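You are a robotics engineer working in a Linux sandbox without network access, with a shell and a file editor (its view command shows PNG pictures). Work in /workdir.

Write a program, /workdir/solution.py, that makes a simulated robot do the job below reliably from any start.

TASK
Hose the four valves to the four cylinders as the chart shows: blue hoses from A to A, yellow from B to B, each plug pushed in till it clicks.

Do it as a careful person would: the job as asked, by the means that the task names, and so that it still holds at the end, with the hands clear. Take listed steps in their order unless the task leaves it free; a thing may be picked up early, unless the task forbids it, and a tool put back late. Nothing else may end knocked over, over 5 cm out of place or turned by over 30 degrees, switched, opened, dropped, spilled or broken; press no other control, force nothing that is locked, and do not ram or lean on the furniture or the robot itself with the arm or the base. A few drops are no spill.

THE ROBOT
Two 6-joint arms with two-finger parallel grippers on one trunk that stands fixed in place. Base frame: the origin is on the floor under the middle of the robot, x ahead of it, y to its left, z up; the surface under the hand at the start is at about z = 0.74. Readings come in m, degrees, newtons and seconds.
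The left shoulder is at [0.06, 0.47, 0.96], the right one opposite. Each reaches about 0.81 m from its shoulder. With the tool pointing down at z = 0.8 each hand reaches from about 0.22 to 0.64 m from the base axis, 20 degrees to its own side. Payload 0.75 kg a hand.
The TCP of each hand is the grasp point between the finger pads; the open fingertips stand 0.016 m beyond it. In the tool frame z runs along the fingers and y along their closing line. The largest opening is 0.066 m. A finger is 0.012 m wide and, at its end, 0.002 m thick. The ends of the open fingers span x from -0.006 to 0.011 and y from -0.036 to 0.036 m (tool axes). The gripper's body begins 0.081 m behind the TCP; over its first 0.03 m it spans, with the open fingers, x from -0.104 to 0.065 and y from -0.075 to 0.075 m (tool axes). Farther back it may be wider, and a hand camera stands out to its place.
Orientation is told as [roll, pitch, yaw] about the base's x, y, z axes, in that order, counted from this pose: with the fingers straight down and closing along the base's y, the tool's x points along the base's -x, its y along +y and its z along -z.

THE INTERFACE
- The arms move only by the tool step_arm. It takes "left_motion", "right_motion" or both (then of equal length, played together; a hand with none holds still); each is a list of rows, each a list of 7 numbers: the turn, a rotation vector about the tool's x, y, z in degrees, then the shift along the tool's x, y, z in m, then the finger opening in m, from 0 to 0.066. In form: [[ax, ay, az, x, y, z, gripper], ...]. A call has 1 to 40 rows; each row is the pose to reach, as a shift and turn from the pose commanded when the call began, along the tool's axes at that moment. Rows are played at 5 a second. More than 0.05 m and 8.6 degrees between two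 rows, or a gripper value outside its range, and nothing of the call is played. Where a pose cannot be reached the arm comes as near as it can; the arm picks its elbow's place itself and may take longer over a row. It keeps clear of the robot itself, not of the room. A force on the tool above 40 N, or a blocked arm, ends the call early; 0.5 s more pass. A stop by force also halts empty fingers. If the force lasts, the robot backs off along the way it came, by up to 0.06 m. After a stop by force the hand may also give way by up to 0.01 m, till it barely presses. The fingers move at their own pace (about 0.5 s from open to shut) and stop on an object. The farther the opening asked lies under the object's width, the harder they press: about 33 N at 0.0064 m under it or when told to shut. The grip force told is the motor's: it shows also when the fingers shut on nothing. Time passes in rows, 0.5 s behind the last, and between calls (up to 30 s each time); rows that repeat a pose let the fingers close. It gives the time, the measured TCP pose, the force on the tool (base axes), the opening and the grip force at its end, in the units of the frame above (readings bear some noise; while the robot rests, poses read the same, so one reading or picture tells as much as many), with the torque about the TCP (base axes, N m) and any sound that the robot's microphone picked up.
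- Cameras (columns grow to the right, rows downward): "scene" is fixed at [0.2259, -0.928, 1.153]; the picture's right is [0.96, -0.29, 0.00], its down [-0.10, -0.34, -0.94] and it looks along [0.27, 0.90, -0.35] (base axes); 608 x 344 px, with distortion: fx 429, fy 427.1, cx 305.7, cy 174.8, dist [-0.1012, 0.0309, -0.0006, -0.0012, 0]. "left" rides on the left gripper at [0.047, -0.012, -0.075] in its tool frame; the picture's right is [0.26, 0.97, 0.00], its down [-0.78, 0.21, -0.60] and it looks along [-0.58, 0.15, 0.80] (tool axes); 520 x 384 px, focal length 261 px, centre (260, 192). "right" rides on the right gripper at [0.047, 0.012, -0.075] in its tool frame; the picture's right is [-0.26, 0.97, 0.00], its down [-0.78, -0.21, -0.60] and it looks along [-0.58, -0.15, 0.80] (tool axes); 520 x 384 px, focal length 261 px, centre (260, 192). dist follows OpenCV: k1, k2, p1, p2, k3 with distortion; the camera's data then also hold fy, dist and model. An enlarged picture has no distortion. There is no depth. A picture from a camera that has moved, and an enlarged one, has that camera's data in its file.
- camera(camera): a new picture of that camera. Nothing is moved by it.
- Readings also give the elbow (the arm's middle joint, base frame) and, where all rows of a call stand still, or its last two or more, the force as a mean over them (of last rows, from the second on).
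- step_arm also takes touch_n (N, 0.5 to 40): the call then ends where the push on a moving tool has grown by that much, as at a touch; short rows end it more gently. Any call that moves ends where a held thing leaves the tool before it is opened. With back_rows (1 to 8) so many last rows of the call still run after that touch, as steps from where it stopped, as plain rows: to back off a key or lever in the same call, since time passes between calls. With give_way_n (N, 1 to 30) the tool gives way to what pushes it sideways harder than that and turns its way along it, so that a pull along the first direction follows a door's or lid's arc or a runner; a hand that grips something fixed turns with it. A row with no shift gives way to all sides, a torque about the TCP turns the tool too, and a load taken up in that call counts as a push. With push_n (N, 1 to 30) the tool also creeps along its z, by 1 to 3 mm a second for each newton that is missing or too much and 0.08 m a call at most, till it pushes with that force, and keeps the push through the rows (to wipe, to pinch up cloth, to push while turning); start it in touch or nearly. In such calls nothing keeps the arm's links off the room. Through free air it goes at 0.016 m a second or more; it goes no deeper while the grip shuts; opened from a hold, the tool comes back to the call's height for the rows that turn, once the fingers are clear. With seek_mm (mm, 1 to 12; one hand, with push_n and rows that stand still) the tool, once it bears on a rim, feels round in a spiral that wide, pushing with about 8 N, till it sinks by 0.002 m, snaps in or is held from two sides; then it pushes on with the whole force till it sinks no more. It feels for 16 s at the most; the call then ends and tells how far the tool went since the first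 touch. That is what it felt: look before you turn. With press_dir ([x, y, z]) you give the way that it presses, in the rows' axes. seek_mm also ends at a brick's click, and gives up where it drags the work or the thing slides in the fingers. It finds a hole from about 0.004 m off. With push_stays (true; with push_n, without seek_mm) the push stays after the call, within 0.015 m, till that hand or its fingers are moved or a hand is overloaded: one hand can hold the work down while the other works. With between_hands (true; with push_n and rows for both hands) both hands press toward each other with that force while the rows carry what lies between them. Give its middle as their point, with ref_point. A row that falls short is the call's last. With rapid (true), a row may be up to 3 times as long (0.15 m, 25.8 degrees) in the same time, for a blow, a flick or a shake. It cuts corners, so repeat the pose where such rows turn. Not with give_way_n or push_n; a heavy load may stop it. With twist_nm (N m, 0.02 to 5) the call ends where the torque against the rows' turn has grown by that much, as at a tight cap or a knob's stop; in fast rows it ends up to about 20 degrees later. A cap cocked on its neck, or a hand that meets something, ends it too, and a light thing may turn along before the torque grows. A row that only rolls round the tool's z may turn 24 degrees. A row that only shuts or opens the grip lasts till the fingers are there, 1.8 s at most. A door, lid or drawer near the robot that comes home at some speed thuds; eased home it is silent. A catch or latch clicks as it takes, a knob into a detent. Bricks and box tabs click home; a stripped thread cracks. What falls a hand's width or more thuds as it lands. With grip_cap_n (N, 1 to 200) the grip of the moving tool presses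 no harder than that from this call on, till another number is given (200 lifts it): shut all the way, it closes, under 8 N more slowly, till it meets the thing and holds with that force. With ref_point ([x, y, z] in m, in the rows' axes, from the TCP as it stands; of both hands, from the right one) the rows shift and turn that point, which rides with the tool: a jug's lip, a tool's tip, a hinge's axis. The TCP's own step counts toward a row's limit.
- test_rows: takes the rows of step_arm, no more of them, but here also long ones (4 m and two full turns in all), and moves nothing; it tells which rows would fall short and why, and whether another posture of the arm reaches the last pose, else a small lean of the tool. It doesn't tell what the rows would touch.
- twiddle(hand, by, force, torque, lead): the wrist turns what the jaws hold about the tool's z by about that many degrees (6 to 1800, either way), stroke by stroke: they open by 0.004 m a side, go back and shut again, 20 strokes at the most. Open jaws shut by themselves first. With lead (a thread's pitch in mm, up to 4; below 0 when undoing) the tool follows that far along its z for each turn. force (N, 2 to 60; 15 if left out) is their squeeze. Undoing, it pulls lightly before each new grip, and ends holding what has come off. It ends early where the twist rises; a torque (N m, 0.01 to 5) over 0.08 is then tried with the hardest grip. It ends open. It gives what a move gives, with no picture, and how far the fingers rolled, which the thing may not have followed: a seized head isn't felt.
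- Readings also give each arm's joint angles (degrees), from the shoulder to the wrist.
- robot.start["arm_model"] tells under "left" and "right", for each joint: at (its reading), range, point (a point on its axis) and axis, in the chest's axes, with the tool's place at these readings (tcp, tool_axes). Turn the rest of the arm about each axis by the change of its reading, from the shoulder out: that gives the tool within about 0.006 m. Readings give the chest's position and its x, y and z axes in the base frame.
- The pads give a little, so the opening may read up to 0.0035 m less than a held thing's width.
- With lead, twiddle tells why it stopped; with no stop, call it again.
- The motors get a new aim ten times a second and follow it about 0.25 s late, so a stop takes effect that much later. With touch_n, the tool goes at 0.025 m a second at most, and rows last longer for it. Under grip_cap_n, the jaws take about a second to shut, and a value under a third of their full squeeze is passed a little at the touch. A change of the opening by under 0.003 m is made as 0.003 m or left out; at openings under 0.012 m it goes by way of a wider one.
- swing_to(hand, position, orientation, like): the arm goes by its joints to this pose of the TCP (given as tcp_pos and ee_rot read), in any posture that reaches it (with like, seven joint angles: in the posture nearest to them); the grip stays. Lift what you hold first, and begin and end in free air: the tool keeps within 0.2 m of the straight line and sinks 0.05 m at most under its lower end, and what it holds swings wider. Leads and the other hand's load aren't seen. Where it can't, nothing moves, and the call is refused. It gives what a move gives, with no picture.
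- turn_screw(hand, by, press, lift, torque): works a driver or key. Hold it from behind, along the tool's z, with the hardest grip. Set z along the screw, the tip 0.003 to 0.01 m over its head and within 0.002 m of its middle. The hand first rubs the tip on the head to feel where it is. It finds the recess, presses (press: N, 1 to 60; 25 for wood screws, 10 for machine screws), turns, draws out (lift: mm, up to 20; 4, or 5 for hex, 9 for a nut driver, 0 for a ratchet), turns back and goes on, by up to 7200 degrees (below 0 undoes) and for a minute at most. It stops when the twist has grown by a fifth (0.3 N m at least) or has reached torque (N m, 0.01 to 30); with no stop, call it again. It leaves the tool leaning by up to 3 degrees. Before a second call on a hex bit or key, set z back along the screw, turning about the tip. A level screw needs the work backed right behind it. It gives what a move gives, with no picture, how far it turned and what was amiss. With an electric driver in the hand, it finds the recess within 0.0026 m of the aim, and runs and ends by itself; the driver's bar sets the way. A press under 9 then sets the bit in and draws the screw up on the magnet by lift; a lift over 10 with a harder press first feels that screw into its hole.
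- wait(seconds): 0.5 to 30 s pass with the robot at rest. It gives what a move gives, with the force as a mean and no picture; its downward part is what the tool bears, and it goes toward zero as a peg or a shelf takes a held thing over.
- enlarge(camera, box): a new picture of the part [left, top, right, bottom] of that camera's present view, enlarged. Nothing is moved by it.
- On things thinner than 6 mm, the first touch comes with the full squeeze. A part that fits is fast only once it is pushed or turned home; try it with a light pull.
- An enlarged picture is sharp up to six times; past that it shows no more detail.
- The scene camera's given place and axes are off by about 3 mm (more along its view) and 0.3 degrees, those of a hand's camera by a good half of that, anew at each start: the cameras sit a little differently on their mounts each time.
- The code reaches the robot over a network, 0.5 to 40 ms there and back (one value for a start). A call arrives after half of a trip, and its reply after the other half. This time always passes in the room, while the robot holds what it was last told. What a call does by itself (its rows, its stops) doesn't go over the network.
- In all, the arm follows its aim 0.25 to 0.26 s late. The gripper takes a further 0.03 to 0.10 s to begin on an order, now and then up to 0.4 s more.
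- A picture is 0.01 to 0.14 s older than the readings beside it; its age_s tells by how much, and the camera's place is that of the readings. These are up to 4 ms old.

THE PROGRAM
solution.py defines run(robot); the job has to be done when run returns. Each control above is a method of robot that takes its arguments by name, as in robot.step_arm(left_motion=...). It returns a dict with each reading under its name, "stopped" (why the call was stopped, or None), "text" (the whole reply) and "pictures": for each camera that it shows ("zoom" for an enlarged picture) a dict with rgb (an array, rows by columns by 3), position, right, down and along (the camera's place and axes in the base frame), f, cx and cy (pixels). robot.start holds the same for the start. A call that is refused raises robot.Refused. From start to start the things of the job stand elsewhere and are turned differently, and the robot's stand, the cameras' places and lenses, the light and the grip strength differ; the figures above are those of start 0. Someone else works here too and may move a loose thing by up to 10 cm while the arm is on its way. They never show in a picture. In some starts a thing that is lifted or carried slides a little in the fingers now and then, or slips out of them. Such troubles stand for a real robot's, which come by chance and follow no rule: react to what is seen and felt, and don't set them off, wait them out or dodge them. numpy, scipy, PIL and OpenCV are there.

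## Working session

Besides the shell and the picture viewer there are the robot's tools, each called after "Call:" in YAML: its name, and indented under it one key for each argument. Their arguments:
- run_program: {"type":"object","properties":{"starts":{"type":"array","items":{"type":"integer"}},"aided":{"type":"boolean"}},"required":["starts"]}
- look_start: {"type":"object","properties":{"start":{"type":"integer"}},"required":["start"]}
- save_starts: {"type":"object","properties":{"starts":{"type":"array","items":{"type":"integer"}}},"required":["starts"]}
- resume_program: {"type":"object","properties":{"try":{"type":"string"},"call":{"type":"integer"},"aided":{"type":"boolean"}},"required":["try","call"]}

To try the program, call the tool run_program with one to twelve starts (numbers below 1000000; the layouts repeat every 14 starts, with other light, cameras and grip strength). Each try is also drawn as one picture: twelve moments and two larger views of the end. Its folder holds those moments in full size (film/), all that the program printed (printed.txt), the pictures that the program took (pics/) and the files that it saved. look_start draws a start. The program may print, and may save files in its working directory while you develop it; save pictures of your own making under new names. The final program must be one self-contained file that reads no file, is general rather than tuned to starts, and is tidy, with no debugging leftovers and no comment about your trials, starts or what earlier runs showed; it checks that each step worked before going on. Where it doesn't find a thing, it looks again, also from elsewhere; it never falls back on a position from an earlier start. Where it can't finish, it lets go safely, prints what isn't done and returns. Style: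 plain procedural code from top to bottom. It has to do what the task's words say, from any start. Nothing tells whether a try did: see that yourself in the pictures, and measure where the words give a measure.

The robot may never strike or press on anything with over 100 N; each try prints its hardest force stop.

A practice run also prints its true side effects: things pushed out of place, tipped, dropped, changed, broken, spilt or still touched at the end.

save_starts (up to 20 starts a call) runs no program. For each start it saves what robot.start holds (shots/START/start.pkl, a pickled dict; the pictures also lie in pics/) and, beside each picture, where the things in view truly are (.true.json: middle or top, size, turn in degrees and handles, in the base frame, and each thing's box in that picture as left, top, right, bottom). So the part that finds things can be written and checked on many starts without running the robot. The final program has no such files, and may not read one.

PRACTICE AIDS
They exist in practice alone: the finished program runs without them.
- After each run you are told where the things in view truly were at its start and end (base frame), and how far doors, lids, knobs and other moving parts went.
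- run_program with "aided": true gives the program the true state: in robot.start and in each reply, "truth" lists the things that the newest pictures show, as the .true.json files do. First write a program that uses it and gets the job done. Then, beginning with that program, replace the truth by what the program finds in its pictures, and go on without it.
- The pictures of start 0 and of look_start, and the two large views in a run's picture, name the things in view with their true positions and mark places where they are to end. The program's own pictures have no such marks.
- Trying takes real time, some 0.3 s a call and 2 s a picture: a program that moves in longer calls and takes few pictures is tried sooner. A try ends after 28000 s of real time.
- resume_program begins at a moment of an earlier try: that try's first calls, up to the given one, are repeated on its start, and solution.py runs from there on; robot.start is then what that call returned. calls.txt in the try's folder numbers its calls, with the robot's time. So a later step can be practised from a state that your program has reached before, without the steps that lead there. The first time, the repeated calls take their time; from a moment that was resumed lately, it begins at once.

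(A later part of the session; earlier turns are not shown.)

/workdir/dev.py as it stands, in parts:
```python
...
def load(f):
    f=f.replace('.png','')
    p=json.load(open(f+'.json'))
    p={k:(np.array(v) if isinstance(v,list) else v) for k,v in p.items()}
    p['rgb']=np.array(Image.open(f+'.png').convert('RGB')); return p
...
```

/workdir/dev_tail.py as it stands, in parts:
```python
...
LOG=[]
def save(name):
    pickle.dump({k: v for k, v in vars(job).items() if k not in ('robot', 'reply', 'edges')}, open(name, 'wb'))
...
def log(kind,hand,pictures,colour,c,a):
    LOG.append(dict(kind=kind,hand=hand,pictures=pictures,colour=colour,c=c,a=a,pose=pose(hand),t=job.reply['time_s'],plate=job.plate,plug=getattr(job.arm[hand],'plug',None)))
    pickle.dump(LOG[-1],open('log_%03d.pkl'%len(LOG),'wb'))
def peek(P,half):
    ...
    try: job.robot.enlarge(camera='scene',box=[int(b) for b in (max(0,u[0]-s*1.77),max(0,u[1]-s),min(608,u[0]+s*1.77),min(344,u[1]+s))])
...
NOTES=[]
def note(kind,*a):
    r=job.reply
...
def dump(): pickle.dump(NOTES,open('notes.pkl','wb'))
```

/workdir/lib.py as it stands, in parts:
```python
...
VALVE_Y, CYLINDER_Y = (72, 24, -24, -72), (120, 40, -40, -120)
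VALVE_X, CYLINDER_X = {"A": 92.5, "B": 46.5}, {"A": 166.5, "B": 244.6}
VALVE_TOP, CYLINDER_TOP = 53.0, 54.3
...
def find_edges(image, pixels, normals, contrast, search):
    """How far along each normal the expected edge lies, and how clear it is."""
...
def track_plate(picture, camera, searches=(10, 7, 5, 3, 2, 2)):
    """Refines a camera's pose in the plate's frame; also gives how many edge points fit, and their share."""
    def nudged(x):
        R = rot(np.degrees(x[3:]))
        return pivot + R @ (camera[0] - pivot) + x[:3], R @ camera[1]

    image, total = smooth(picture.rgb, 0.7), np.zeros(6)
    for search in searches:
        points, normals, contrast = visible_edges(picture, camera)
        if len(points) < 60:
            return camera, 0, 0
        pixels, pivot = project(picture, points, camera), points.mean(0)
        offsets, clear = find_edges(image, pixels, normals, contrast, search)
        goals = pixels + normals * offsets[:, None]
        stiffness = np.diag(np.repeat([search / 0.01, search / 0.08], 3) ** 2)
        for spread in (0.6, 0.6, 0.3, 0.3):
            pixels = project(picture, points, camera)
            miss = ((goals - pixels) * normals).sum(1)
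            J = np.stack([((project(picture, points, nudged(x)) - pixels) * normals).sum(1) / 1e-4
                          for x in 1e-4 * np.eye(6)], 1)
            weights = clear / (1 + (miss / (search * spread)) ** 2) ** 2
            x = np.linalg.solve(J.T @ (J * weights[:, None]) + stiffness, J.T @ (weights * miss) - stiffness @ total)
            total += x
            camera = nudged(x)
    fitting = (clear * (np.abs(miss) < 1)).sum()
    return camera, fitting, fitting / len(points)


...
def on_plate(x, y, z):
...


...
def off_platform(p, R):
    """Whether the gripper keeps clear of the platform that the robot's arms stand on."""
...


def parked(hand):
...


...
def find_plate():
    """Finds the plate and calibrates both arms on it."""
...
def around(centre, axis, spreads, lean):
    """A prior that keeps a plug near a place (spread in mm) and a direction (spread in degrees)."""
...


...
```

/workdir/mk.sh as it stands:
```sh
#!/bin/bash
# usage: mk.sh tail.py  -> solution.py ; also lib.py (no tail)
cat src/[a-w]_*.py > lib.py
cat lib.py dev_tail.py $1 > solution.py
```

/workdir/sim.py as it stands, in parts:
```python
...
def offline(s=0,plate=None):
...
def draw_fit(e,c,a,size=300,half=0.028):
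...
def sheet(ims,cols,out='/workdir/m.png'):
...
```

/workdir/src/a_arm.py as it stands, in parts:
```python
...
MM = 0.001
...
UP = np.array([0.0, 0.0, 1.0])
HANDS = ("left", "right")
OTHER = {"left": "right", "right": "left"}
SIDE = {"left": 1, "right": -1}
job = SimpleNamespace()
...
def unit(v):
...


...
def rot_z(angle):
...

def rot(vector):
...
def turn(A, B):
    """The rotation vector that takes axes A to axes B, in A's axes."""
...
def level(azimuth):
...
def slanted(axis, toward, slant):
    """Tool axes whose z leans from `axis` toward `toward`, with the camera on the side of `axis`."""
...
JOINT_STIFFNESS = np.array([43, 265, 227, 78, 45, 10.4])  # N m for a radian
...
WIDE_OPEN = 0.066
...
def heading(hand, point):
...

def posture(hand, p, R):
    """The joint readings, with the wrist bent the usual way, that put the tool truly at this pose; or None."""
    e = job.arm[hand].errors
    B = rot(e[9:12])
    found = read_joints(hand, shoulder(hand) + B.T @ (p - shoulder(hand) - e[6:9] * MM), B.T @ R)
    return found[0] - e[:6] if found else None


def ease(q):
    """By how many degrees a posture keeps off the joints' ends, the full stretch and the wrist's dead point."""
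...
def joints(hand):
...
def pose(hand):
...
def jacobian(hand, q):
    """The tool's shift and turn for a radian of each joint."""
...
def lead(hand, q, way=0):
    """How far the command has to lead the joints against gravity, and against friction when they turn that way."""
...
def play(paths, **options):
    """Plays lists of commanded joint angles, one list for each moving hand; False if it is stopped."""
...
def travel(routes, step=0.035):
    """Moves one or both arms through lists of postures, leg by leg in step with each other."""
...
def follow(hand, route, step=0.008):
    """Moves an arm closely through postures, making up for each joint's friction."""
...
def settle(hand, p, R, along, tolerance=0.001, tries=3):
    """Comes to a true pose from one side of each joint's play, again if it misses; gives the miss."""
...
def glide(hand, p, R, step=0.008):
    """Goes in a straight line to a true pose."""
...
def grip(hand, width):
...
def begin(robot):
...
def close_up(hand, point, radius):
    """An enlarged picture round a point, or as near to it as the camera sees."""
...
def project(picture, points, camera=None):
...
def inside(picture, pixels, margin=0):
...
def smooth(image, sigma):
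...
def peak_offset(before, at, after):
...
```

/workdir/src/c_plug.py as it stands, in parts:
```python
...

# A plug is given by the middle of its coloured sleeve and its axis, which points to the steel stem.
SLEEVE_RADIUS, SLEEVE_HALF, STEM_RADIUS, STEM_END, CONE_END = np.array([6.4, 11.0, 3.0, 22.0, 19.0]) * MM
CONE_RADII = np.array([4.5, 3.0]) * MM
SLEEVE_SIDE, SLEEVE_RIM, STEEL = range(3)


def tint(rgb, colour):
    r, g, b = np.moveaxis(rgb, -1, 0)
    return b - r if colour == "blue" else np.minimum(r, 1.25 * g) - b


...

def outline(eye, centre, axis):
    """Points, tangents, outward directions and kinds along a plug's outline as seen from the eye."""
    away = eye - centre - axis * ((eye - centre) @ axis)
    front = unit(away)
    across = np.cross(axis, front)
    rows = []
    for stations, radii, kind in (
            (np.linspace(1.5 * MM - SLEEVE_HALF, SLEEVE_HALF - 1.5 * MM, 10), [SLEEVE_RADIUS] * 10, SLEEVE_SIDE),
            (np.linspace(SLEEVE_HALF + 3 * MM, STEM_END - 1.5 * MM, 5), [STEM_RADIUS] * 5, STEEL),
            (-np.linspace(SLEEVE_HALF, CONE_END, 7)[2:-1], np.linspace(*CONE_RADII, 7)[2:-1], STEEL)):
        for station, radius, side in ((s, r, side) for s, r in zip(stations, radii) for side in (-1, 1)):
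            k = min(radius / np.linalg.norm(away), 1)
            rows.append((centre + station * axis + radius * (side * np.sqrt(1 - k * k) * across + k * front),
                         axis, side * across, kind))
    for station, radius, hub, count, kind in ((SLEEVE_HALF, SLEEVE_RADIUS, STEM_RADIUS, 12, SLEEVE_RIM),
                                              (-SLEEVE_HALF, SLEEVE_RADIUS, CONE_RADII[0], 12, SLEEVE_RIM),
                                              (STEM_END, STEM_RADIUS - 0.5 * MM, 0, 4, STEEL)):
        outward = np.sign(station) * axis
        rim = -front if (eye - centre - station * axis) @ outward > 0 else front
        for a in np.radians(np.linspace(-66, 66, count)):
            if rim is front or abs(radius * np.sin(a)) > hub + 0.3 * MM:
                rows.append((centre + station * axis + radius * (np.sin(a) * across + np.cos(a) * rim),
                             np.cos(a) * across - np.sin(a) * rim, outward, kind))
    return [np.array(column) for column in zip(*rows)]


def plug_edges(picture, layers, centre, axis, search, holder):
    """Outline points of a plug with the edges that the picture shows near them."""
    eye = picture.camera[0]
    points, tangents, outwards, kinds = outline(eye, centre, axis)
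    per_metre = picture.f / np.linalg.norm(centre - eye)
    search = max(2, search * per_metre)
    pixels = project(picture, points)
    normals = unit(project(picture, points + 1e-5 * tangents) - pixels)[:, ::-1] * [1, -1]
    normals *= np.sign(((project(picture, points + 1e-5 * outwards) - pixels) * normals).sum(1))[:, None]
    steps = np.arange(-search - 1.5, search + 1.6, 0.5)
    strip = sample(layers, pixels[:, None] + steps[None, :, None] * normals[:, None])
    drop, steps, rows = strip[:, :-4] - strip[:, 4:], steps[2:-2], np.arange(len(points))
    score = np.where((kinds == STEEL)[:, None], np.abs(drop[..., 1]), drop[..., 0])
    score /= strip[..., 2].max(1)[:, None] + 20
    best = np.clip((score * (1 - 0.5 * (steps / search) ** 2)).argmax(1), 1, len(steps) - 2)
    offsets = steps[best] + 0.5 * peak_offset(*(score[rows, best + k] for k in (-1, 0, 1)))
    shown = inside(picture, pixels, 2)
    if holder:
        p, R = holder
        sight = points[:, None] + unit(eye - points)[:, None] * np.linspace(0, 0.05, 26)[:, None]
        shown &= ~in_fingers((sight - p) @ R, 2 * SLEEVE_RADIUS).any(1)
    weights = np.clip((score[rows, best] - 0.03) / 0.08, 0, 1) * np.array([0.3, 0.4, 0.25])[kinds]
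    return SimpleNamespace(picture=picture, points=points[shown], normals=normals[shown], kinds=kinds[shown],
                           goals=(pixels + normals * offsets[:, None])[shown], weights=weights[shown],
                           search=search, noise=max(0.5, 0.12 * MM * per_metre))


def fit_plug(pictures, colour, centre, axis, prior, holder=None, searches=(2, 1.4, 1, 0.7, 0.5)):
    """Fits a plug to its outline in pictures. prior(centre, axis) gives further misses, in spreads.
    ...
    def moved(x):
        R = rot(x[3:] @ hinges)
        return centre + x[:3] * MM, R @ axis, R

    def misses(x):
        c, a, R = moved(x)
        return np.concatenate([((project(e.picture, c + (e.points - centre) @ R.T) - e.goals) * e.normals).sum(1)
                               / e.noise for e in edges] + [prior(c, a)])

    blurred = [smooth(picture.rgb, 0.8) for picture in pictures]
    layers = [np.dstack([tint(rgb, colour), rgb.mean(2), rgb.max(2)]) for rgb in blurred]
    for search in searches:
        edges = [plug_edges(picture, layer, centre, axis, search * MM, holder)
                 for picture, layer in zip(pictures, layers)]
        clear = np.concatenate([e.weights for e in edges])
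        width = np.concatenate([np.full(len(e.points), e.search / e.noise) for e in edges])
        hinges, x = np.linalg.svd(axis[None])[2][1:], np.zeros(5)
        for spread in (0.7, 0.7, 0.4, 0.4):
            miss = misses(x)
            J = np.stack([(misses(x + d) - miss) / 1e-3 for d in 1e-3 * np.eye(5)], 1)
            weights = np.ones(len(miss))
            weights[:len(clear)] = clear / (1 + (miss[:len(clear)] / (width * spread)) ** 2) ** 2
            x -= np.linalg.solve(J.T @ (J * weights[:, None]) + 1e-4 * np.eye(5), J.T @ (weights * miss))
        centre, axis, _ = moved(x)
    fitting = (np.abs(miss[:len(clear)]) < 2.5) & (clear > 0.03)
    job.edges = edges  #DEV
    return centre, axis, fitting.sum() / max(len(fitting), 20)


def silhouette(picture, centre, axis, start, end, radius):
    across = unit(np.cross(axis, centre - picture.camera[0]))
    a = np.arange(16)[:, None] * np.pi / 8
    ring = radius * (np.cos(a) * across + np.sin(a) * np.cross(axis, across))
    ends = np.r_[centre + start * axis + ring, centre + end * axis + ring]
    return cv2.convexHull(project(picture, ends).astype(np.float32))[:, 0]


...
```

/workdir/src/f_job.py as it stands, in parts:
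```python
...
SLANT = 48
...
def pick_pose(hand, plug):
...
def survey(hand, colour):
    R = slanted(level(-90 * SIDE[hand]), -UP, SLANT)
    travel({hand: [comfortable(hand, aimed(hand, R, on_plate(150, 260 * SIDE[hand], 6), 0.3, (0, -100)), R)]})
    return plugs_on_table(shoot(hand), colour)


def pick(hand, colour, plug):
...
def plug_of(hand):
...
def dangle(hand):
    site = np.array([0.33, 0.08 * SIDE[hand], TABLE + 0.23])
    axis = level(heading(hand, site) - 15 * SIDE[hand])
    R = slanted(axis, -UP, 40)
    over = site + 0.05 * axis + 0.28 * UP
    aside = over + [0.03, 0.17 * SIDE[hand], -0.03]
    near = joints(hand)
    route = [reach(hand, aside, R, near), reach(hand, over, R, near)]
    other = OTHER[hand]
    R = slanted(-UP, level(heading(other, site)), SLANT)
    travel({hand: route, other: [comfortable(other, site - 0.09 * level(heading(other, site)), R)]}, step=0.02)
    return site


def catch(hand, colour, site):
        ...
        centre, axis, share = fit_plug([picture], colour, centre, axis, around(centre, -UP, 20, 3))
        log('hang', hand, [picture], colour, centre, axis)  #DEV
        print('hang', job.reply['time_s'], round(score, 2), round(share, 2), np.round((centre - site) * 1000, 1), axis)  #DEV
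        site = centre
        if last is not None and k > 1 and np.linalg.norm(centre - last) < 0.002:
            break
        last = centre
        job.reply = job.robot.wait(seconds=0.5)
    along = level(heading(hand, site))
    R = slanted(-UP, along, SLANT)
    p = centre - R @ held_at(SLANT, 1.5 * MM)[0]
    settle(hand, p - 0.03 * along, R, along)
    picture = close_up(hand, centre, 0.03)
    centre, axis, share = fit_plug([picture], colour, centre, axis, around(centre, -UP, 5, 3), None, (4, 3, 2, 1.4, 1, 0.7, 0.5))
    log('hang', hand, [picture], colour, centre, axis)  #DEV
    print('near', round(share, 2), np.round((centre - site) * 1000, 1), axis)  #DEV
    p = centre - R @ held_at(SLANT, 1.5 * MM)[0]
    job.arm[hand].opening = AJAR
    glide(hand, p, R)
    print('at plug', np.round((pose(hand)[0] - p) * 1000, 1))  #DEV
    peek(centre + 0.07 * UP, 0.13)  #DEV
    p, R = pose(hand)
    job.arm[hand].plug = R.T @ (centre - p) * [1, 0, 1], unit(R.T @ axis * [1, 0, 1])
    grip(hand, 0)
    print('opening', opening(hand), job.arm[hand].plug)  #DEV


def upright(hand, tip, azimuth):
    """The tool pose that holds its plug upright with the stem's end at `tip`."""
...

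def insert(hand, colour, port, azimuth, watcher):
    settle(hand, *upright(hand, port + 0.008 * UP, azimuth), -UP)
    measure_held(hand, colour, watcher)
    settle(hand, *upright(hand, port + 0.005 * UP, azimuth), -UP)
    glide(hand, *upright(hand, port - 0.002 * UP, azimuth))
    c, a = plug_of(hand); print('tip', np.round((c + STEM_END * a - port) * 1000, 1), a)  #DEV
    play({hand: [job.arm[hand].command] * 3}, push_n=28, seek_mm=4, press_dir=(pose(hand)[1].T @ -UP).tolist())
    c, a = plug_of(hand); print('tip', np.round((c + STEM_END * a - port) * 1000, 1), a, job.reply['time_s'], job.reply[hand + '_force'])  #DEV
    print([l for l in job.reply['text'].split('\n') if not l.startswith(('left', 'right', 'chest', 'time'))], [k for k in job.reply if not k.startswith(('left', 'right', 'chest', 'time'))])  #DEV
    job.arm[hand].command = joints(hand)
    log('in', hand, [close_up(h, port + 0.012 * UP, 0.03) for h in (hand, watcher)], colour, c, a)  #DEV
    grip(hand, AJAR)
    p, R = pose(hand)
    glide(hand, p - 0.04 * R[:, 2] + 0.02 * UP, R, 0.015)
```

View /workdir/m.png

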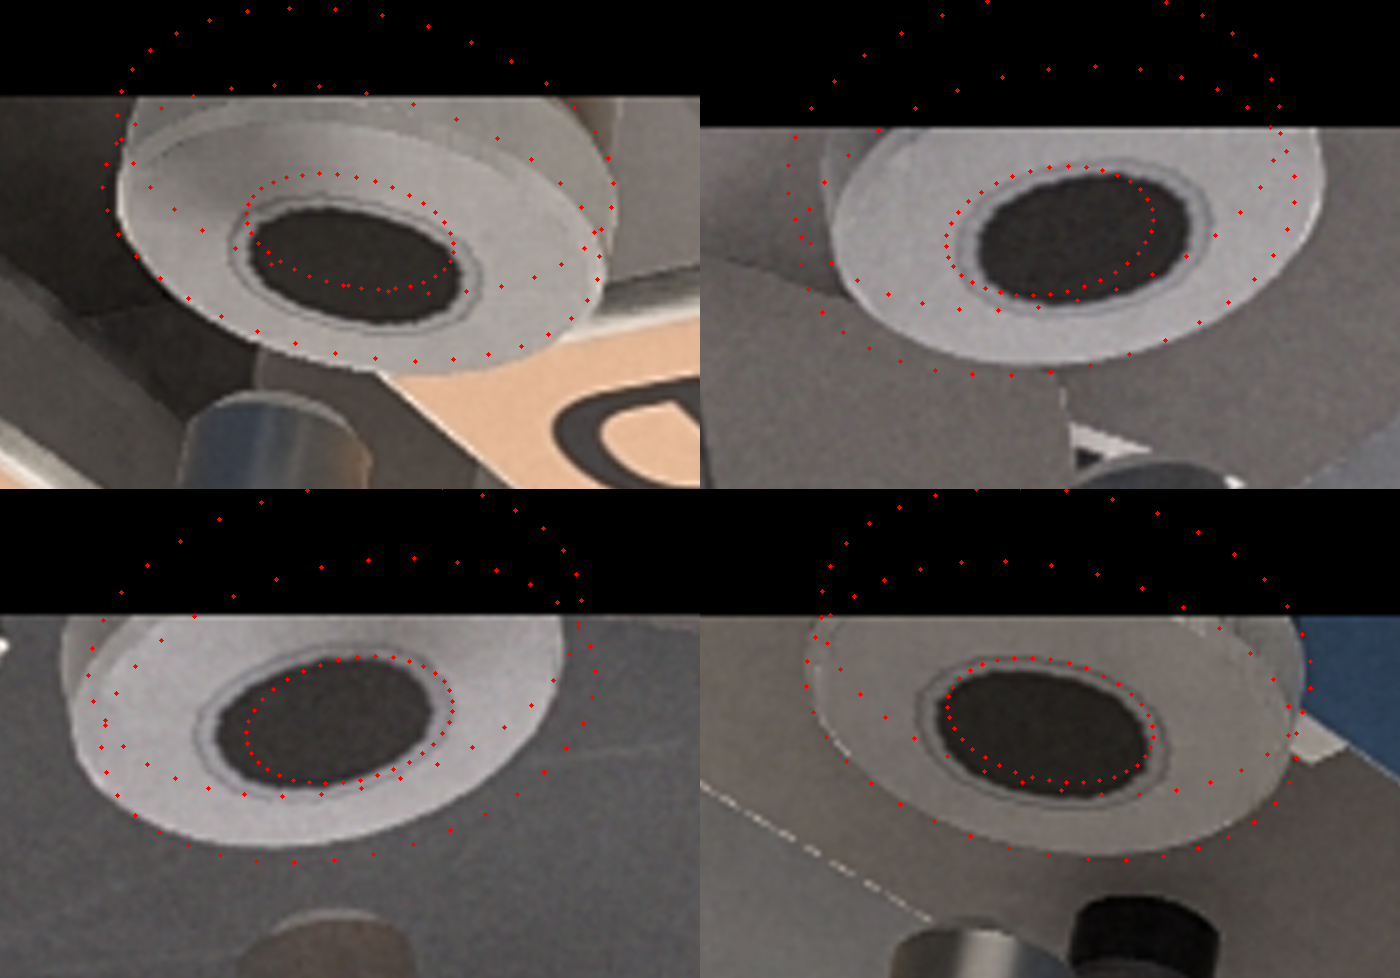

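```bash
cd /workdir && python3 - <<'E'
s=open('src/c_plug.py').read()
a=s.index('# A plug is given'); b=s.index('def tint(')
s=s[:a]+'''# A plug is given by the middle of its coloured sleeve and its axis, which points to the steel stem.
SLEEVE_RADIUS, SLEEVE_HALF, STEM_END = np.array([6.4, 11, 22]) * MM
HOLE_RADIUS = 3.5 * MM
SLEEVE_SIDE, COLOUR_EDGE, STEEL = range(3)
# Flanks as (from, to, radius there, radius there, points, kind); in mm along the axis.
FLANKS = ((-9, 9, 6.4, 6.4, 10, SLEEVE_SIDE), (14, 20, 3, 3, 5, STEEL), (-13.5, -18, 4.03, 3.19, 4, STEEL))


'''+s[b:]
a=s.index('def outline('); b=s.index('def plug_edges(')
s=s[:a]+'''def outline(eye, centre, axis):
    """Points, tangents, outward directions and kinds along a plug's outline as seen from the eye."""
    height = (eye - centre) @ axis
    distance = np.linalg.norm(eye - centre - axis * height)
    front = unit(eye - centre - axis * height)
    across = np.cross(axis, front)
    rows = []
    for start, end, first, last, count, kind in FLANKS:
        for station, radius in zip(np.linspace(start, end, count) * MM, np.linspace(first, last, count) * MM):
            k = min(radius / distance, 1)
            rows += [(centre + station * axis + radius * (side * np.sqrt(1 - k * k) * across + k * front),
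                      axis, side * across, kind) for side in (-1, 1)]
    rim, ends, middle = np.linspace(-66, 66, 12), np.r_[-75:-45:10, 55:85:10], np.linspace(-40, 40, 6)
    arcs = [(10.7, 6.43, rim, 1, COLOUR_EDGE)] if height < SLEEVE_HALF else [(11, 6.1, 180 + ends, 1, COLOUR_EDGE)]
    if height > -SLEEVE_HALF:
        arcs += [(-11, 6.1, rim, -1, COLOUR_EDGE)]
    else:
        arcs += [(-11, 6.1, 180 + ends, -1, COLOUR_EDGE), (-11, 4.5, middle, -1, COLOUR_EDGE)]
    arcs += [(-19, 3, middle * 0.6, 1, COLOUR_EDGE) if height > -19 * MM else (-19, 2, middle, 1, COLOUR_EDGE),
             (22, 2.2, middle + 180 * (height > STEM_END), 1, STEEL)]
    for station, radius, angles, facing, kind in arcs:
        rows += [(centre + station * MM * axis + radius * MM * (np.sin(a) * across + np.cos(a) * front),
                  np.cos(a) * across - np.sin(a) * front, facing * axis, kind) for a in np.radians(angles)]
    return [np.array(column) for column in zip(*rows)]


'''+s[b:]
s=s.replace('''search=search, noise=max(0.5, 0.12 * MM * per_metre))''','''search=search, noise=max(0.5, 0.1 * MM * per_metre), per_metre=per_metre)''')
s=s.replace('''        R = rot(x[3:] @ hinges)''','''        R = rot(x[3:5] @ hinges)''')
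s=s.replace('''        return np.concatenate([((project(e.picture, c + (e.points - centre) @ R.T) - e.goals) * e.normals).sum(1)
                               / e.noise for e in edges] + [prior(c, a)])''','''        girth = 0.12 * MM * x[5]  # the sleeve has facets, so its width changes as it rolls
        return np.concatenate([(((project(e.picture, c + (e.points - centre) @ R.T) - e.goals) * e.normals).sum(1)
                                + girth * e.per_metre * (e.kinds == SLEEVE_SIDE)) / e.noise for e in edges]
                              + [prior(c, a), x[5:]])''')
s=s.replace('np.linalg.svd(axis[None])[2][1:], np.zeros(5)','np.linalg.svd(axis[None])[2][1:], np.zeros(6)').replace('1e-3 * np.eye(5)','1e-3 * np.eye(6)').replace('1e-4 * np.eye(5)','1e-4 * np.eye(6)')
s=s.replace('''def silhouette(''','''def fit_hole(picture, port):
    """Where the dark hole of a port lies near its expected place, and the share of its rim that shows."""
    image, centre = smooth(picture.rgb, 0.7), port
    radial = np.array([level(a) for a in range(0, 360, 10)])
    per_mm = picture.f * MM / np.linalg.norm(port - picture.camera[0])
    for search in np.array([2.5, 2, 1.2, 0.6, 0.4]) * per_mm:
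        pixels = project(picture, centre + HOLE_RADIUS * radial)
        normals = unit(np.roll(pixels, 1, 0) - np.roll(pixels, -1, 0))[:, ::-1] * [1, -1]
        normals *= np.sign(((pixels - pixels.mean(0)) * normals).sum(1))[:, None]
        offsets, clear = find_edges(image, pixels, normals, np.full(radial.shape, 0.9), search)
        goals, clear = pixels + normals * offsets[:, None], clear * inside(picture, pixels, 3)

        def misses(x):
            miss = ((project(picture, port + x * MM + HOLE_RADIUS * radial) - goals) * normals).sum(1)
            return np.r_[clear * miss / (0.08 * per_mm), x / 2]

        found = least_squares(misses, (centre - port) / MM, loss="cauchy", f_scale=4 * search / per_mm)
        centre = port + found.x * MM
    return centre, np.mean((clear > 0.5) & (np.abs(found.fun[:-3]) < 2))


def silhouette(''')
open('src/c_plug.py','w').write(s)
E
./mk.sh tail.py; cat > t.py <<'E'
from sim import *
ims=[]
for n,(x,y,z) in ((6,(166.5,40,54.3)),(8,(92.5,72,53)),(15,(244.6,-40,54.3)),(17,(46.5,-72,53))):
    L=pickle.load(open('runs/014_start13/log_%03d.pkl'%n,'rb')); pic=L['pictures'][0]; job.plate=L['plate']; P=on_plate(x,y,z)
    c,s=fit_hole(pic,P); print((c-P)*1000,s,(c-P)@unit(P-pic.camera[0])*1000)
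    p,R=L['pose']; c0,a0=L['c'],L['a']
    prior=lambda c,a: np.r_[(c - c0) @ R / MM / [5, 0.8, 5], np.degrees(a - a0) @ R / [10, 2, 10]]
    for pics in (L['pictures'][:1],L['pictures']):
        c,a,s=fit_plug(pics,L['colour'],c0,a0,prior,(p,R),(3,2,1.4,1,.7,.5)); print('   ',(c-p)@R*1000,np.degrees(np.arctan2((a@R)[0],(a@R)[2])),np.degrees((a@R)[1]),s)
        if len(pics)==1: ims.append(draw_fit(job.edges[0],c,a,380,0.03))
for n in (1,10,5,14):
    L=pickle.load(open('runs/014_start13/log_%03d.pkl'%n,'rb')); c0,a0=L['c'],L['a']
    c,a,s=fit_plug(L['pictures'],L['colour'],c0,a0,around(c0,a0,10,10),None,(3,2,1.4,1,.7,.5)); print(n,c,(c-c0)*1000,a,s); ims.append(draw_fit(job.edges[0],c,a,380,0.03))
sheet(ims,4)
E
python3 t.py
```

```text
[ 0.5618 -0.0362  0.8741] 1.0 -0.030563748955144077
    [ 0.7094 -0.8994 14.0701] 53.90423117944034 -1.413331776831679 0.7708333333333334
    [ 0.736  -0.9376 15.4582] 47.85358453983045 0.0362675057451399 0.5495495495495496
[-0.8464  0.6017  0.5989] 1.0 -0.4488831472120394
    [2.4394 0.4725 9.3514] 47.82181773025986 0.300438284751921 0.7954545454545454
    [2.9068 0.6685 7.7855] 46.792191104381786 0.2165205356723043 0.5684210526315789
[-0.3565 -1.1799  0.4722] 1.0 -1.015287175289884
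    [ 2.6027 -0.3084 14.7376] 46.28275392258147 -0.05101582157974105 0.95
    [ 2.595  -0.3071 14.5035] 47.03020955079944 0.128418117435435 0.6185567010309279
[-0.4361  0.3448  0.865 ] 1.0 -0.9031848264606696
    [ 3.4316 -0.2941  9.5951] 47.95952401486161 -0.014374385690279708 0.875
    [ 3.4316 -0.2941  9.5951] 47.95952401486161 -0.014374385690279708 0.875
1 [0.2865 0.1429 0.7454] [-0.0365 -0.4283 -0.6656] [ 0.1032 -0.9946 -0.0124] 0.8378378378378378
10 [ 0.2946 -0.2514  0.7452] [-0.0561  0.7345 -1.1173] [ 0.0427  0.9985 -0.035 ] 0.9324324324324325
5 [0.3323 0.0913 0.9292] [-1.3573 -2.0784  0.4696] [ 0.0399 -0.0307 -0.9987] 0.9594594594594594
14 [ 0.3424 -0.0828  0.9088] [-1.2517  2.0515  0.3892] [ 0.0399  0.0135 -0.9991] 1.0
```

View /workdir/m.png

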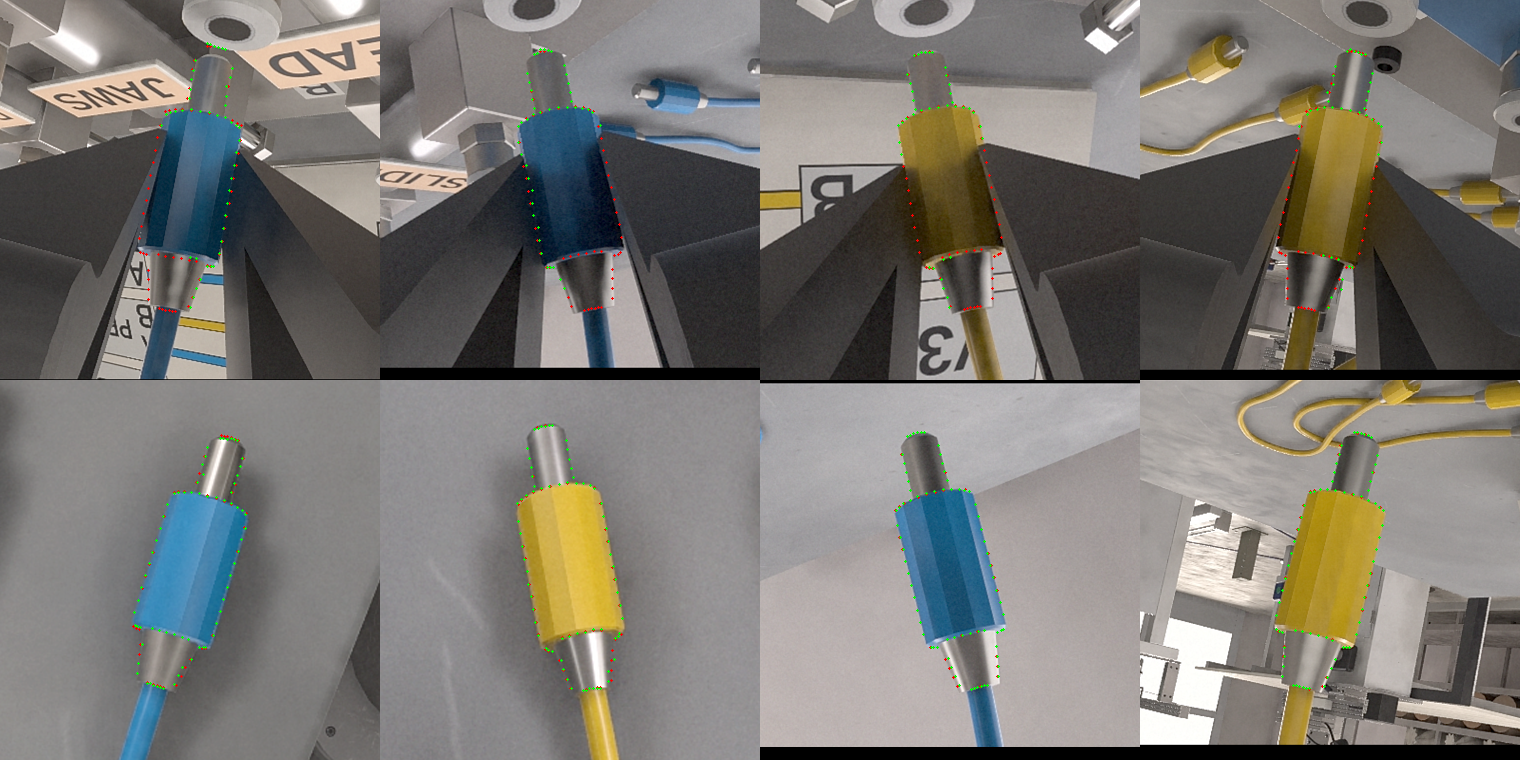

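```bash
cd /workdir && python3 - <<'E'
s=open('src/c_plug.py').read()
a=s.index('    score = np.where((kinds == STEEL)'); b=s.index('    shown = inside(picture, pixels, 2)')
s=s[:a]+'''    steel = (kinds == STEEL)[:, None]
    slope = np.where(steel, np.abs(drop[..., 1]), drop[..., 0])
    score = np.where(steel, slope / (strip[..., 1].max(1, keepdims=True) + 20), drop[..., 2])
    best = (score * (1 - 0.5 * (steps / search) ** 2)).argmax(1)
    weights = np.clip((score[rows, best] - 0.03) / 0.1, 0, 1) * np.array([0.3, 0.4, 0.25])[kinds]
    best = np.where(np.abs(np.arange(len(steps)) - best[:, None]) <= 2, slope, -np.inf).argmax(1)
    best = np.clip(best, 1, len(steps) - 2)
    offsets = steps[best] + 0.5 * peak_offset(*(slope[rows, best + k] for k in (-1, 0, 1)))
'''+s[b:]
s=s.replace('''    weights = np.clip((score[rows, best] - 0.03) / 0.08, 0, 1) * np.array([0.3, 0.4, 0.25])[kinds]
''','')
s=s.replace('layers = [np.dstack([tint(rgb, colour), rgb.mean(2), rgb.max(2)]) for rgb in blurred]','layers = [np.dstack([tint(rgb, colour), rgb.mean(2), tint(rgb, colour) / (rgb.max(2) + 20)]) for rgb in blurred]')
open('src/c_plug.py','w').write(s)
E
./mk.sh tail.py; python3 t.py
cat > tail.py <<'E'
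def portof(n):
    if n[0].isdigit(): return on_plate(VALVE_X[n[1]],VALVE_Y[int(n[0])-1],VALVE_TOP)
    return on_plate(CYLINDER_X[n[1]],CYLINDER_Y['SHJP'.index(n[0])],CYLINDER_TOP)
def best_az(h,P):
    h0=heading(h,P)
    return max((h0+d for d in range(-40,41,5)),key=lambda az:min(ease(posture(h,*upright(h,P+dz*UP,az))) for dz in (-0.01,0.05))-0.1*abs(az-h0))
def tip_of(h):
    c,a=plug_of(h); return c+STEM_END*a
def look(h,colour,P):
    p,R=pose(h); c0,a0=plug_of(h)
    pic=close_up(h,c0+0.006*a0,0.03)
    c,a,s=fit_plug([pic],colour,c0,a0,lambda c,a: np.r_[(c-c0)@R/MM/[3,0.8,3],np.degrees(a-a0)@R/[3,1,3]],(p,R),(3,2,1.4,1,.7,.5))
    log('held',h,[pic],colour,c,a); LOG[-1]['port']=P
    job.arm[h].plug=R.T@(c-p),R.T@a
    hole,hs=fit_hole(pic,P)
    print('look',h,round(s,2),((c-c0)@R*1000).round(1),(np.degrees(a-a0)@R).round(1),'hole',round(hs,2),((hole-P)*1000).round(1))
    return hole
def attempt(h,hole,az,off,wig):
    F=rot_z(az); aim=hole+F@np.array([*off,0])*MM
    m=settle(h,*upright(h,aim+0.0025*UP,az),-UP,0.0008)
    route=[posture(h,*upright(h,aim-z*MM*UP,az)) for z in (0,3,6)]
    follow(h,route); t=(tip_of(h)-hole)@F*1000; note('try',h,off,m,t)
    out=f'off {off} miss {(m@F*1000).round(1)} tip {t.round(1)}'
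    if t[2]>-2 and wig:
        route=[posture(h,*upright(h,aim+F@np.array([2.2*np.sin(k*np.pi/4),1.2*np.sin(k*np.pi/2),-6])*MM,az)) for k in range(1,9)]
        follow(h,route); t=(tip_of(h)-hole)@F*1000; out+=f' wig {t.round(1)}'; note('wig',h,off,t)
    print(out)
    return t[2]<-2
def click(h,hole,az):
    p0,R0=upright(h,hole-0.009*UP,az); q0=posture(h,p0,R0); F=rot_z(az)
    J=jacobian(h,q0); r=hole-p0; extra=np.zeros(6)
    for f in (4,8,12,16,20,24,28,32):
        dq=np.degrees(J.T@np.r_[-f*UP,np.cross(r,-f*UP)]/JOINT_STIFFNESS)
        end=q0+lead(h,q0,np.sign(dq))+job.arm[h].bias+dq
        ok=play({h:list(np.linspace(job.arm[h].command,end,4)[1:])}); p,R=pose(h); note('push',h,f)
        print(f,((tip_of(h)-hole)@F*1000).round(1),((R0@turn(R0,R))@F).round(1),(job.reply[h+'_force']@F).round(0),job.reply.get('heard'))
        if not ok or job.reply.get('heard'): break
    end=q0+lead(h,q0)+job.arm[h].bias
    play({h:list(np.linspace(job.arm[h].command,end,5)[1:])})
def trial(h,colour,P):
    az=best_az(h,P)
    travel({h:[posture(h,*upright(h,P+0.08*UP,az)),posture(h,*upright(h,P+0.03*UP,az))]})
    settle(h,*upright(h,P+0.006*UP,az),-UP,0.002); print(h,joints(h).round(0))
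    hole=look(h,colour,P)
    for off in ((0,0),(1.2,0),(-1.2,0),(0,1.2),(0,-1.2),(0,0),(0,0),(0,0)):
        ok=attempt(h,hole,az,off,True)
        n=sum(1 for x in NOTES if x[0]=='try' and x[2][0]==h)
        if ok and n>5: break
        glide(h,*upright(h,hole+0.005*UP,az))
    click(h,hole,az); look(h,colour,P)
    grip(h,0.022); p,R=pose(h); glide(h,p-0.04*R[:,2]+0.02*UP,R,0.015)
def hose(colour,ends):
    X='left' if colour=='blue' else 'right'; Y=OTHER[X]
    job.arm[X].opening=job.arm[Y].opening=WIDE_OPEN
    plugs=[p for p in survey(X,colour) if ease(posture(X,*pick_pose(X,p)))>0 and off_platform(*pick_pose(X,p))]
    pick(X,colour,min(plugs,key=lambda p:p.clutter+0.05*p.centre[0]))
    site=dangle(X); catch(Y,colour,site)
    c=plug_of(Y)[0]
    mid=c+0.15*level(heading(X,c)+180)+0.05*UP
    p,R=pose(X)
    travel({X:[posture(X,p-0.06*UP+0.04*level(heading(X,c)+180),R),posture(X,*upright(X,mid,best_az(X,mid)))]})
    (h1,n1),(h2,n2)=ends; P1,P2=portof(n1),portof(n2)
    W=P1-0.15*level(heading(h2,P1))+0.07*UP
    travel({h1:[posture(h1,*upright(h1,P1+0.1*UP,best_az(h1,P1)))],h2:[posture(h2,*upright(h2,W,best_az(h2,W)))]})
    trial(h1,colour,P1); travel({h1:[parked(h1)]})
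    trial(h2,colour,P2); travel({h2:[parked(h2)]})
def run(robot):
    begin(robot); job.scene={k:v for k,v in robot.start['pictures']['scene'].items() if k!='rgb'}
    try:
        find_plate(); save('state.pkl')
        hose('blue',[('left','HA'),('right','1A')])
    finally: dump()
E
python3 - <<'E'
s=open('/workdir/src/f_job.py').read()
s=s.replace('comfortable(','posture(').replace('reach(hand, aside, R, near), reach(hand, over, R, near)','posture(hand, aside, R), posture(hand, over, R)').replace('reach(','posture(').replace('    near = joints(hand)\n','')
s=s.replace("    peek(centre + 0.07 * UP, 0.13)  #DEV\n","")
s=s.replace('''    R = slanted(-UP, level(heading(other, site)), SLANT)
    travel({hand: route, other: [posture(other, site - 0.09 * level(heading(other, site)), R)]}, step=0.02)''','''    along = level(heading(other, site) + 20 * SIDE[other])
    R = slanted(-UP, along, SLANT)
    travel({hand: route, other: [posture(other, site - 0.09 * along, R)]}, step=0.02)''').replace('along = level(heading(hand, site))','along = level(heading(hand, site) + 20 * SIDE[hand])').replace('TABLE + 0.23])','TABLE + 0.19])').replace('0.28 * UP','0.32 * UP')
s=s[:s.index('def insert(')]
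open('/workdir/src/f_job.py','w').write(s)
E
./mk.sh tail.py; python3 - <<'E'
from sim import *
offline(0)
for h in HANDS:
    site=np.array([0.33,-0.09*SIDE[h],0.92])
    for d in (-30,-20,-10,0,10,20,30):
        al=level(heading(h,site)+d*SIDE[h]); R=slanted(-UP,al,48); print(h,d,[posture(h,site-k*al,R).round(0) for k in (0,0.09)])
    break
E
```

```text
[ 0.5618 -0.0362  0.8741] 1.0 -0.030563748955144077
    [ 0.05   -0.5487 16.0553] 55.4678060094106 -1.9139871773885402 0.7755102040816326
    [ 0.7836 -0.8907 15.4851] 47.76717426296505 -0.2511572349156363 0.5765765765765766
[-0.8464  0.6017  0.5989] 1.0 -0.4488831472120394
    [ 1.4753 -0.1921 12.5696] 51.046820033836475 1.5081268282761984 0.868421052631579
    [2.9313 0.6317 7.7796] 46.710868847728435 0.32848201193810084 0.5368421052631579
[-0.3565 -1.1799  0.4722] 1.0 -1.015287175289884
    [ 2.623  -0.3079 14.6968] 46.16989463510338 -0.04012918656397966 0.95
    [ 2.596  -0.3088 14.4975] 47.068789176679665 0.13139556481779333 0.5979381443298969
[-0.4361  0.3448  0.865 ] 1.0 -0.9031848264606696
    [ 3.4166 -0.3325  9.6582] 47.94316277252048 0.1780134616935645 0.8780487804878049
    [ 3.4166 -0.3325  9.6582] 47.94316277252048 0.1780134616935645 0.8780487804878049
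1 [0.2864 0.1429 0.7454] [-0.0454 -0.4362 -0.6972] [ 0.1036 -0.9945 -0.0122] 0.8378378378378378
10 [ 0.2946 -0.2514  0.7452] [-0.0557  0.7281 -1.106 ] [ 0.0427  0.9985 -0.0347] 0.9459459459459459
5 [0.3323 0.0913 0.9292] [-1.3585 -2.0828  0.4702] [ 0.04   -0.0304 -0.9987] 0.9594594594594594
14 [ 0.3424 -0.0828  0.9088] [-1.2565  2.0643  0.3951] [ 0.0402  0.0129 -0.9991] 1.0
left -30 [array([ 56.,  35.,  77.,  50.,  37., -71.]), array([ 48.,  24.,  98.,  61.,  38., -89.])]
left -20 [array([ 58.,  33.,  82.,  45.,  27., -60.]), array([ 53.,  20., 104.,  63.,  26., -83.])]
left -10 [array([ 61.,  31.,  85.,  31.,  19., -38.]), array([ 58.,  17., 109.,  59.,  14., -69.])]
left 0 [array([64., 31., 86., -0., 16., -0.]), array([ 64.,  16., 110.,   0.,   6.,  -0.])]
left 10 [array([ 67.,  31.,  85., -31.,  19.,  38.]), array([ 70.,  17., 109., -59.,  14.,  69.])]
left 20 [array([ 70.,  33.,  82., -45.,  27.,  60.]), array([ 76.,  20., 104., -63.,  26.,  83.])]
left 30 [array([ 73.,  35.,  77., -50.,  37.,  71.]), array([ 80.,  24.,  98., -61.,  38.,  89.])]
```

```bash
cd /workdir && cat > t.py <<'E'
from sim import *
ims=[]
for n in (6,8):
    L=pickle.load(open('runs/014_start13/log_%03d.pkl'%n,'rb')); pic=L['pictures'][0]; job.plate=L['plate']
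    p,R=L['pose']; c0,a0=L['c'],L['a']
    prior=lambda c,a: np.r_[(c - c0) @ R / MM / [5, 0.8, 5], np.degrees(a - a0) @ R / [10, 2, 10]]
    c2,a2,s=fit_plug(L['pictures'],L['colour'],c0,a0,prior,(p,R),(3,2,1.4,1,.7,.5))
    fit_plug([pic],L['colour'],c2,a2,around(c2,a2,.001,.001),(p,R),(1.5,))
    ims.append(draw_fit(job.edges[0],c2,a2,760,0.027))
    for S in ((3,),(3,2),(3,2,1.4),(3,2,1.4,1,.7,.5),(1.4,1,.7,.5),(.7,.5,.5)):
        c,a,s=fit_plug([pic],L['colour'],c2,a2,prior,(p,R),S); print(S,(c-c2)@R*1000,np.degrees(np.arctan2((a@R)[0],(a@R)[2])),s)
sheet(ims,2)
E
python3 t.py
```

```text
(3,) [-1.6832  0.6564  3.2154] 59.27124912993928 0.6875
(3, 2) [-0.8498  0.4211  0.6983] 55.36351353589281 0.7346938775510204
(3, 2, 1.4) [-0.9785  0.4308  1.1535] 56.943455628007186 0.7291666666666666
(3, 2, 1.4, 1, 0.7, 0.5) [-0.6801  0.2753  0.3793] 55.116922870069544 0.7346938775510204
(1.4, 1, 0.7, 0.5) [-1.9101  0.8807  4.1172] 57.45596753941996 0.7115384615384616
(0.7, 0.5, 0.5) [-2.0258  0.8184  4.4693] 57.77826346936924 0.7
(3,) [-1.7431 -0.774   5.5037] 50.893279305995435 0.8571428571428571
(3, 2) [-1.528  -0.7382  4.9083] 50.99711355606438 0.8421052631578947
(3, 2, 1.4) [-1.4589 -0.7454  4.6893] 50.744816247951526 0.8918918918918919
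(3, 2, 1.4, 1, 0.7, 0.5) [-1.4468 -0.8214  4.7741] 51.020804913432684 0.868421052631579
(1.4, 1, 0.7, 0.5) [-1.511  -0.8103  4.7943] 49.500740376273974 0.9210526315789473
(0.7, 0.5, 0.5) [-0.517  -0.1666  1.6314] 47.910368892533384 0.8409090909090909
```

View /workdir/m.png

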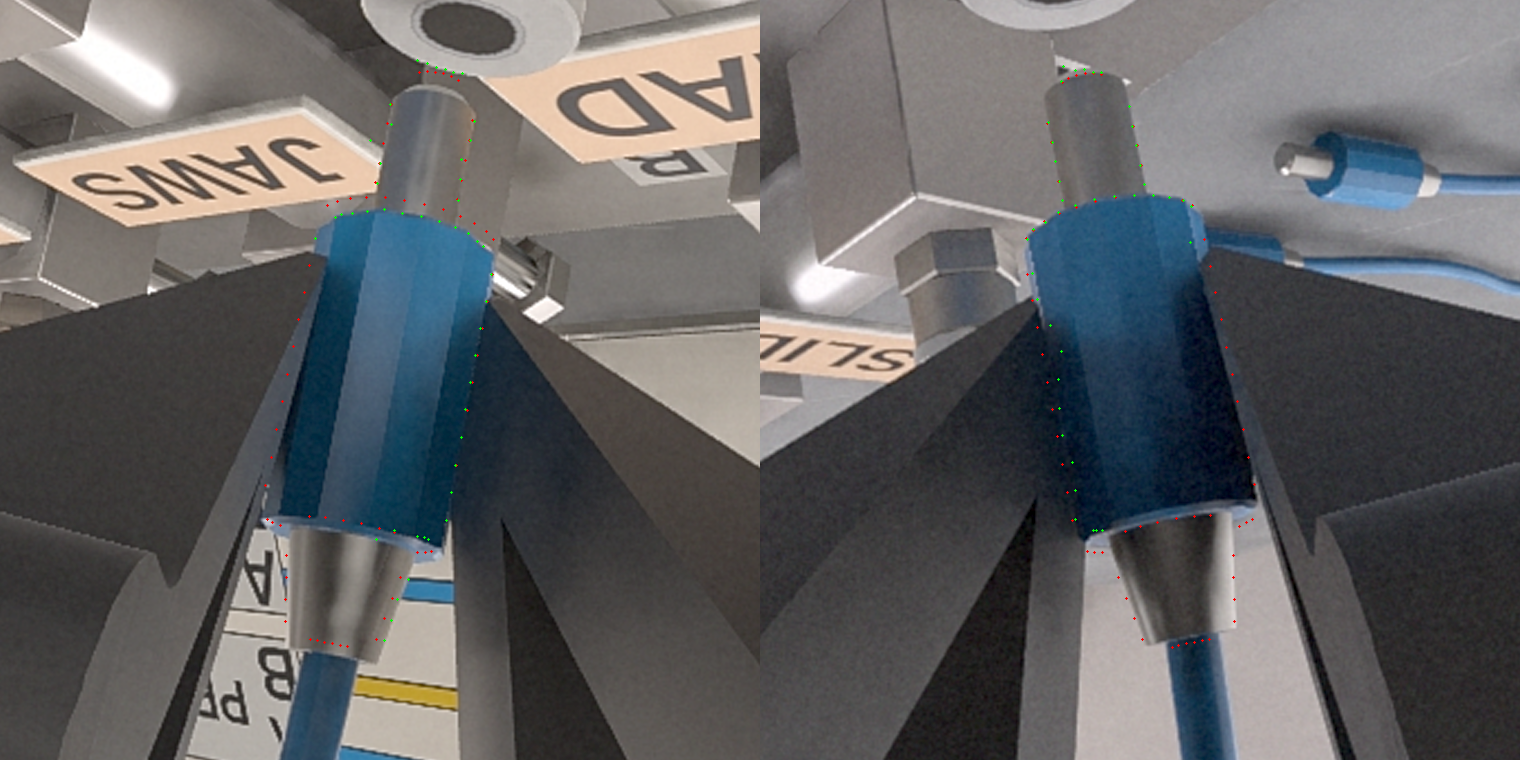

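```bash
cd /workdir && sed -i 's/np.linspace(0, 0.05, 26)\[:, None\]/np.linspace(0, 0.02, 11)[:, None]/' src/c_plug.py && ./mk.sh tail.py && cat > t.py <<'E'
from sim import *
ims=[]
for n in (6,8,15,17):
    L=pickle.load(open('runs/014_start13/log_%03d.pkl'%n,'rb')); pic=L['pictures'][0]; job.plate=L['plate']
    p,R=L['pose']; c0,a0=L['c'],L['a']
    prior=lambda c,a: np.r_[(c - c0) @ R / MM / [5, 0.8, 5], np.degrees(a - a0) @ R / [10, 2, 10]]
    c2,a2,s=fit_plug(L['pictures'],L['colour'],c0,a0,prior,(p,R),(3,2,1.4,1,.7,.5)); print(n,(c2-p)@R*1000,np.degrees(np.arctan2((a2@R)[0],(a2@R)[2])))
    for S in ((3,2,1.4,1,.7,.5),(1.4,1,.7,.5)):
        c,a,s=fit_plug([pic],L['colour'],c0,a0,prior,(p,R),S); print(S,(c-c2)@R*1000,np.degrees(np.arctan2((a@R)[0],(a@R)[2])),s)
    ims.append(draw_fit(job.edges[0],c,a,380,0.027))
sheet(ims,4)
E
python3 t.py
```

```text
6 [ 0.2855 -1.6088 15.1058] 48.110852142114176
(3, 2, 1.4, 1, 0.7, 0.5) [-0.1099  0.9208  0.5842] 54.693372479110856 0.7419354838709677
(1.4, 1, 0.7, 0.5) [-0.5029  1.0255  0.6098] 48.410342031887296 0.9344262295081968
8 [2.962  0.6921 7.7636] 46.345259590823574
(3, 2, 1.4, 1, 0.7, 0.5) [-0.5529 -0.2279  1.6008] 48.31984563978684 0.9137931034482759
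(1.4, 1, 0.7, 0.5) [-0.5567 -0.2354  1.6113] 48.32235594996048 0.8793103448275862
15 [ 2.6374 -0.3628 14.5738] 46.89230899177835
(3, 2, 1.4, 1, 0.7, 0.5) [-0.0515 -0.0215  0.1648] 46.56468164835467 0.9090909090909091
(1.4, 1, 0.7, 0.5) [-0.0472 -0.0192  0.1572] 46.543849289168314 0.9090909090909091
17 [ 3.4915 -0.3612  9.4437] 47.92041351876924
(3, 2, 1.4, 1, 0.7, 0.5) [0. 0. 0.] 47.92041351876924 0.875
(1.4, 1, 0.7, 0.5) [-0.0006 -0.0008  0.0016] 47.918271467873666 0.875
```

View /workdir/m.png

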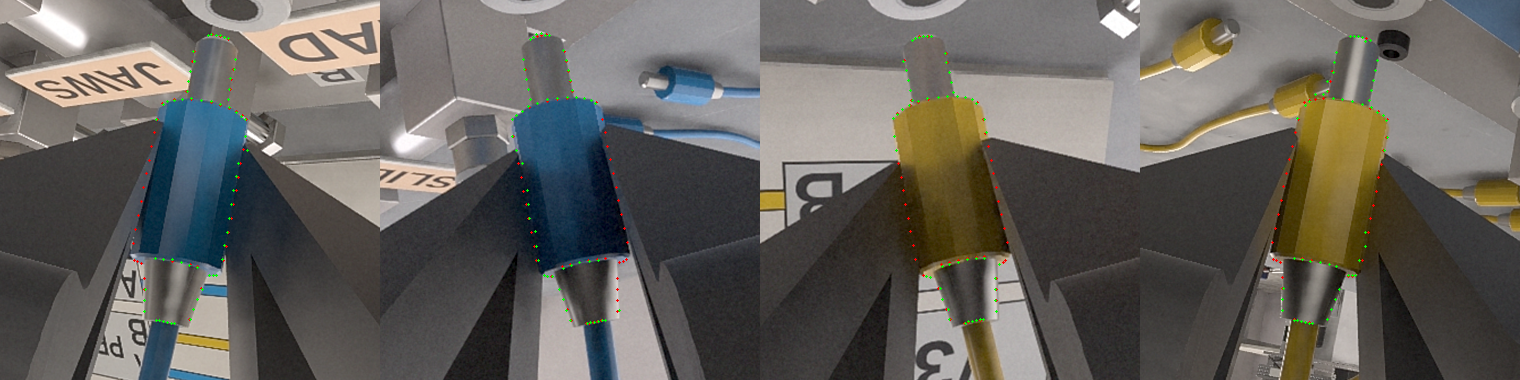

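```bash
cd /workdir && python3 - <<'E'
s=open('src/c_plug.py').read()
s=s.replace('''    search = max(2, search * per_metre)
    pixels''','''    trust = np.array([0.3, 0.4, 0.25 if search < 1.1 * MM else 0.01])
    search = max(2, search * per_metre)
    pixels''').replace("0, 1) * np.array([0.3, 0.4, 0.25])[kinds]","0, 1) * trust[kinds]")
open('src/c_plug.py','w').write(s)
E
./mk.sh tail.py && python3 t.py
```

```text
6 [ 0.3048 -1.7431 15.2092] 48.71220101006903
(3, 2, 1.4, 1, 0.7, 0.5) [-0.5212  1.1625  0.5096] 48.400512743696495 0.9508196721311475
(1.4, 1, 0.7, 0.5) [-0.5172  1.1609  0.5025] 48.38770830253693 0.9180327868852459
8 [ 2.6034 -0.1962  8.5605] 48.99510328446994
(3, 2, 1.4, 1, 0.7, 0.5) [-0.2022  0.6252  0.9006] 49.68437914674915 0.8620689655172413
(1.4, 1, 0.7, 0.5) [-0.2007  0.6527  0.8202] 48.295041159424116 0.8793103448275862
15 [ 2.6325 -0.3614 14.5762] 46.961803087195676
(3, 2, 1.4, 1, 0.7, 0.5) [-0.0467 -0.0234  0.1658] 46.56315491599877 0.9272727272727272
(1.4, 1, 0.7, 0.5) [-0.0449 -0.0234  0.1607] 46.566245968189925 0.9090909090909091
17 [ 3.4855 -0.3605  9.4542] 47.949800546405825
(3, 2, 1.4, 1, 0.7, 0.5) [0. 0. 0.] 47.949800546405825 0.8448275862068966
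(1.4, 1, 0.7, 0.5) [ 0.0046 -0.0003 -0.0055] 47.92863723973137 0.875
```

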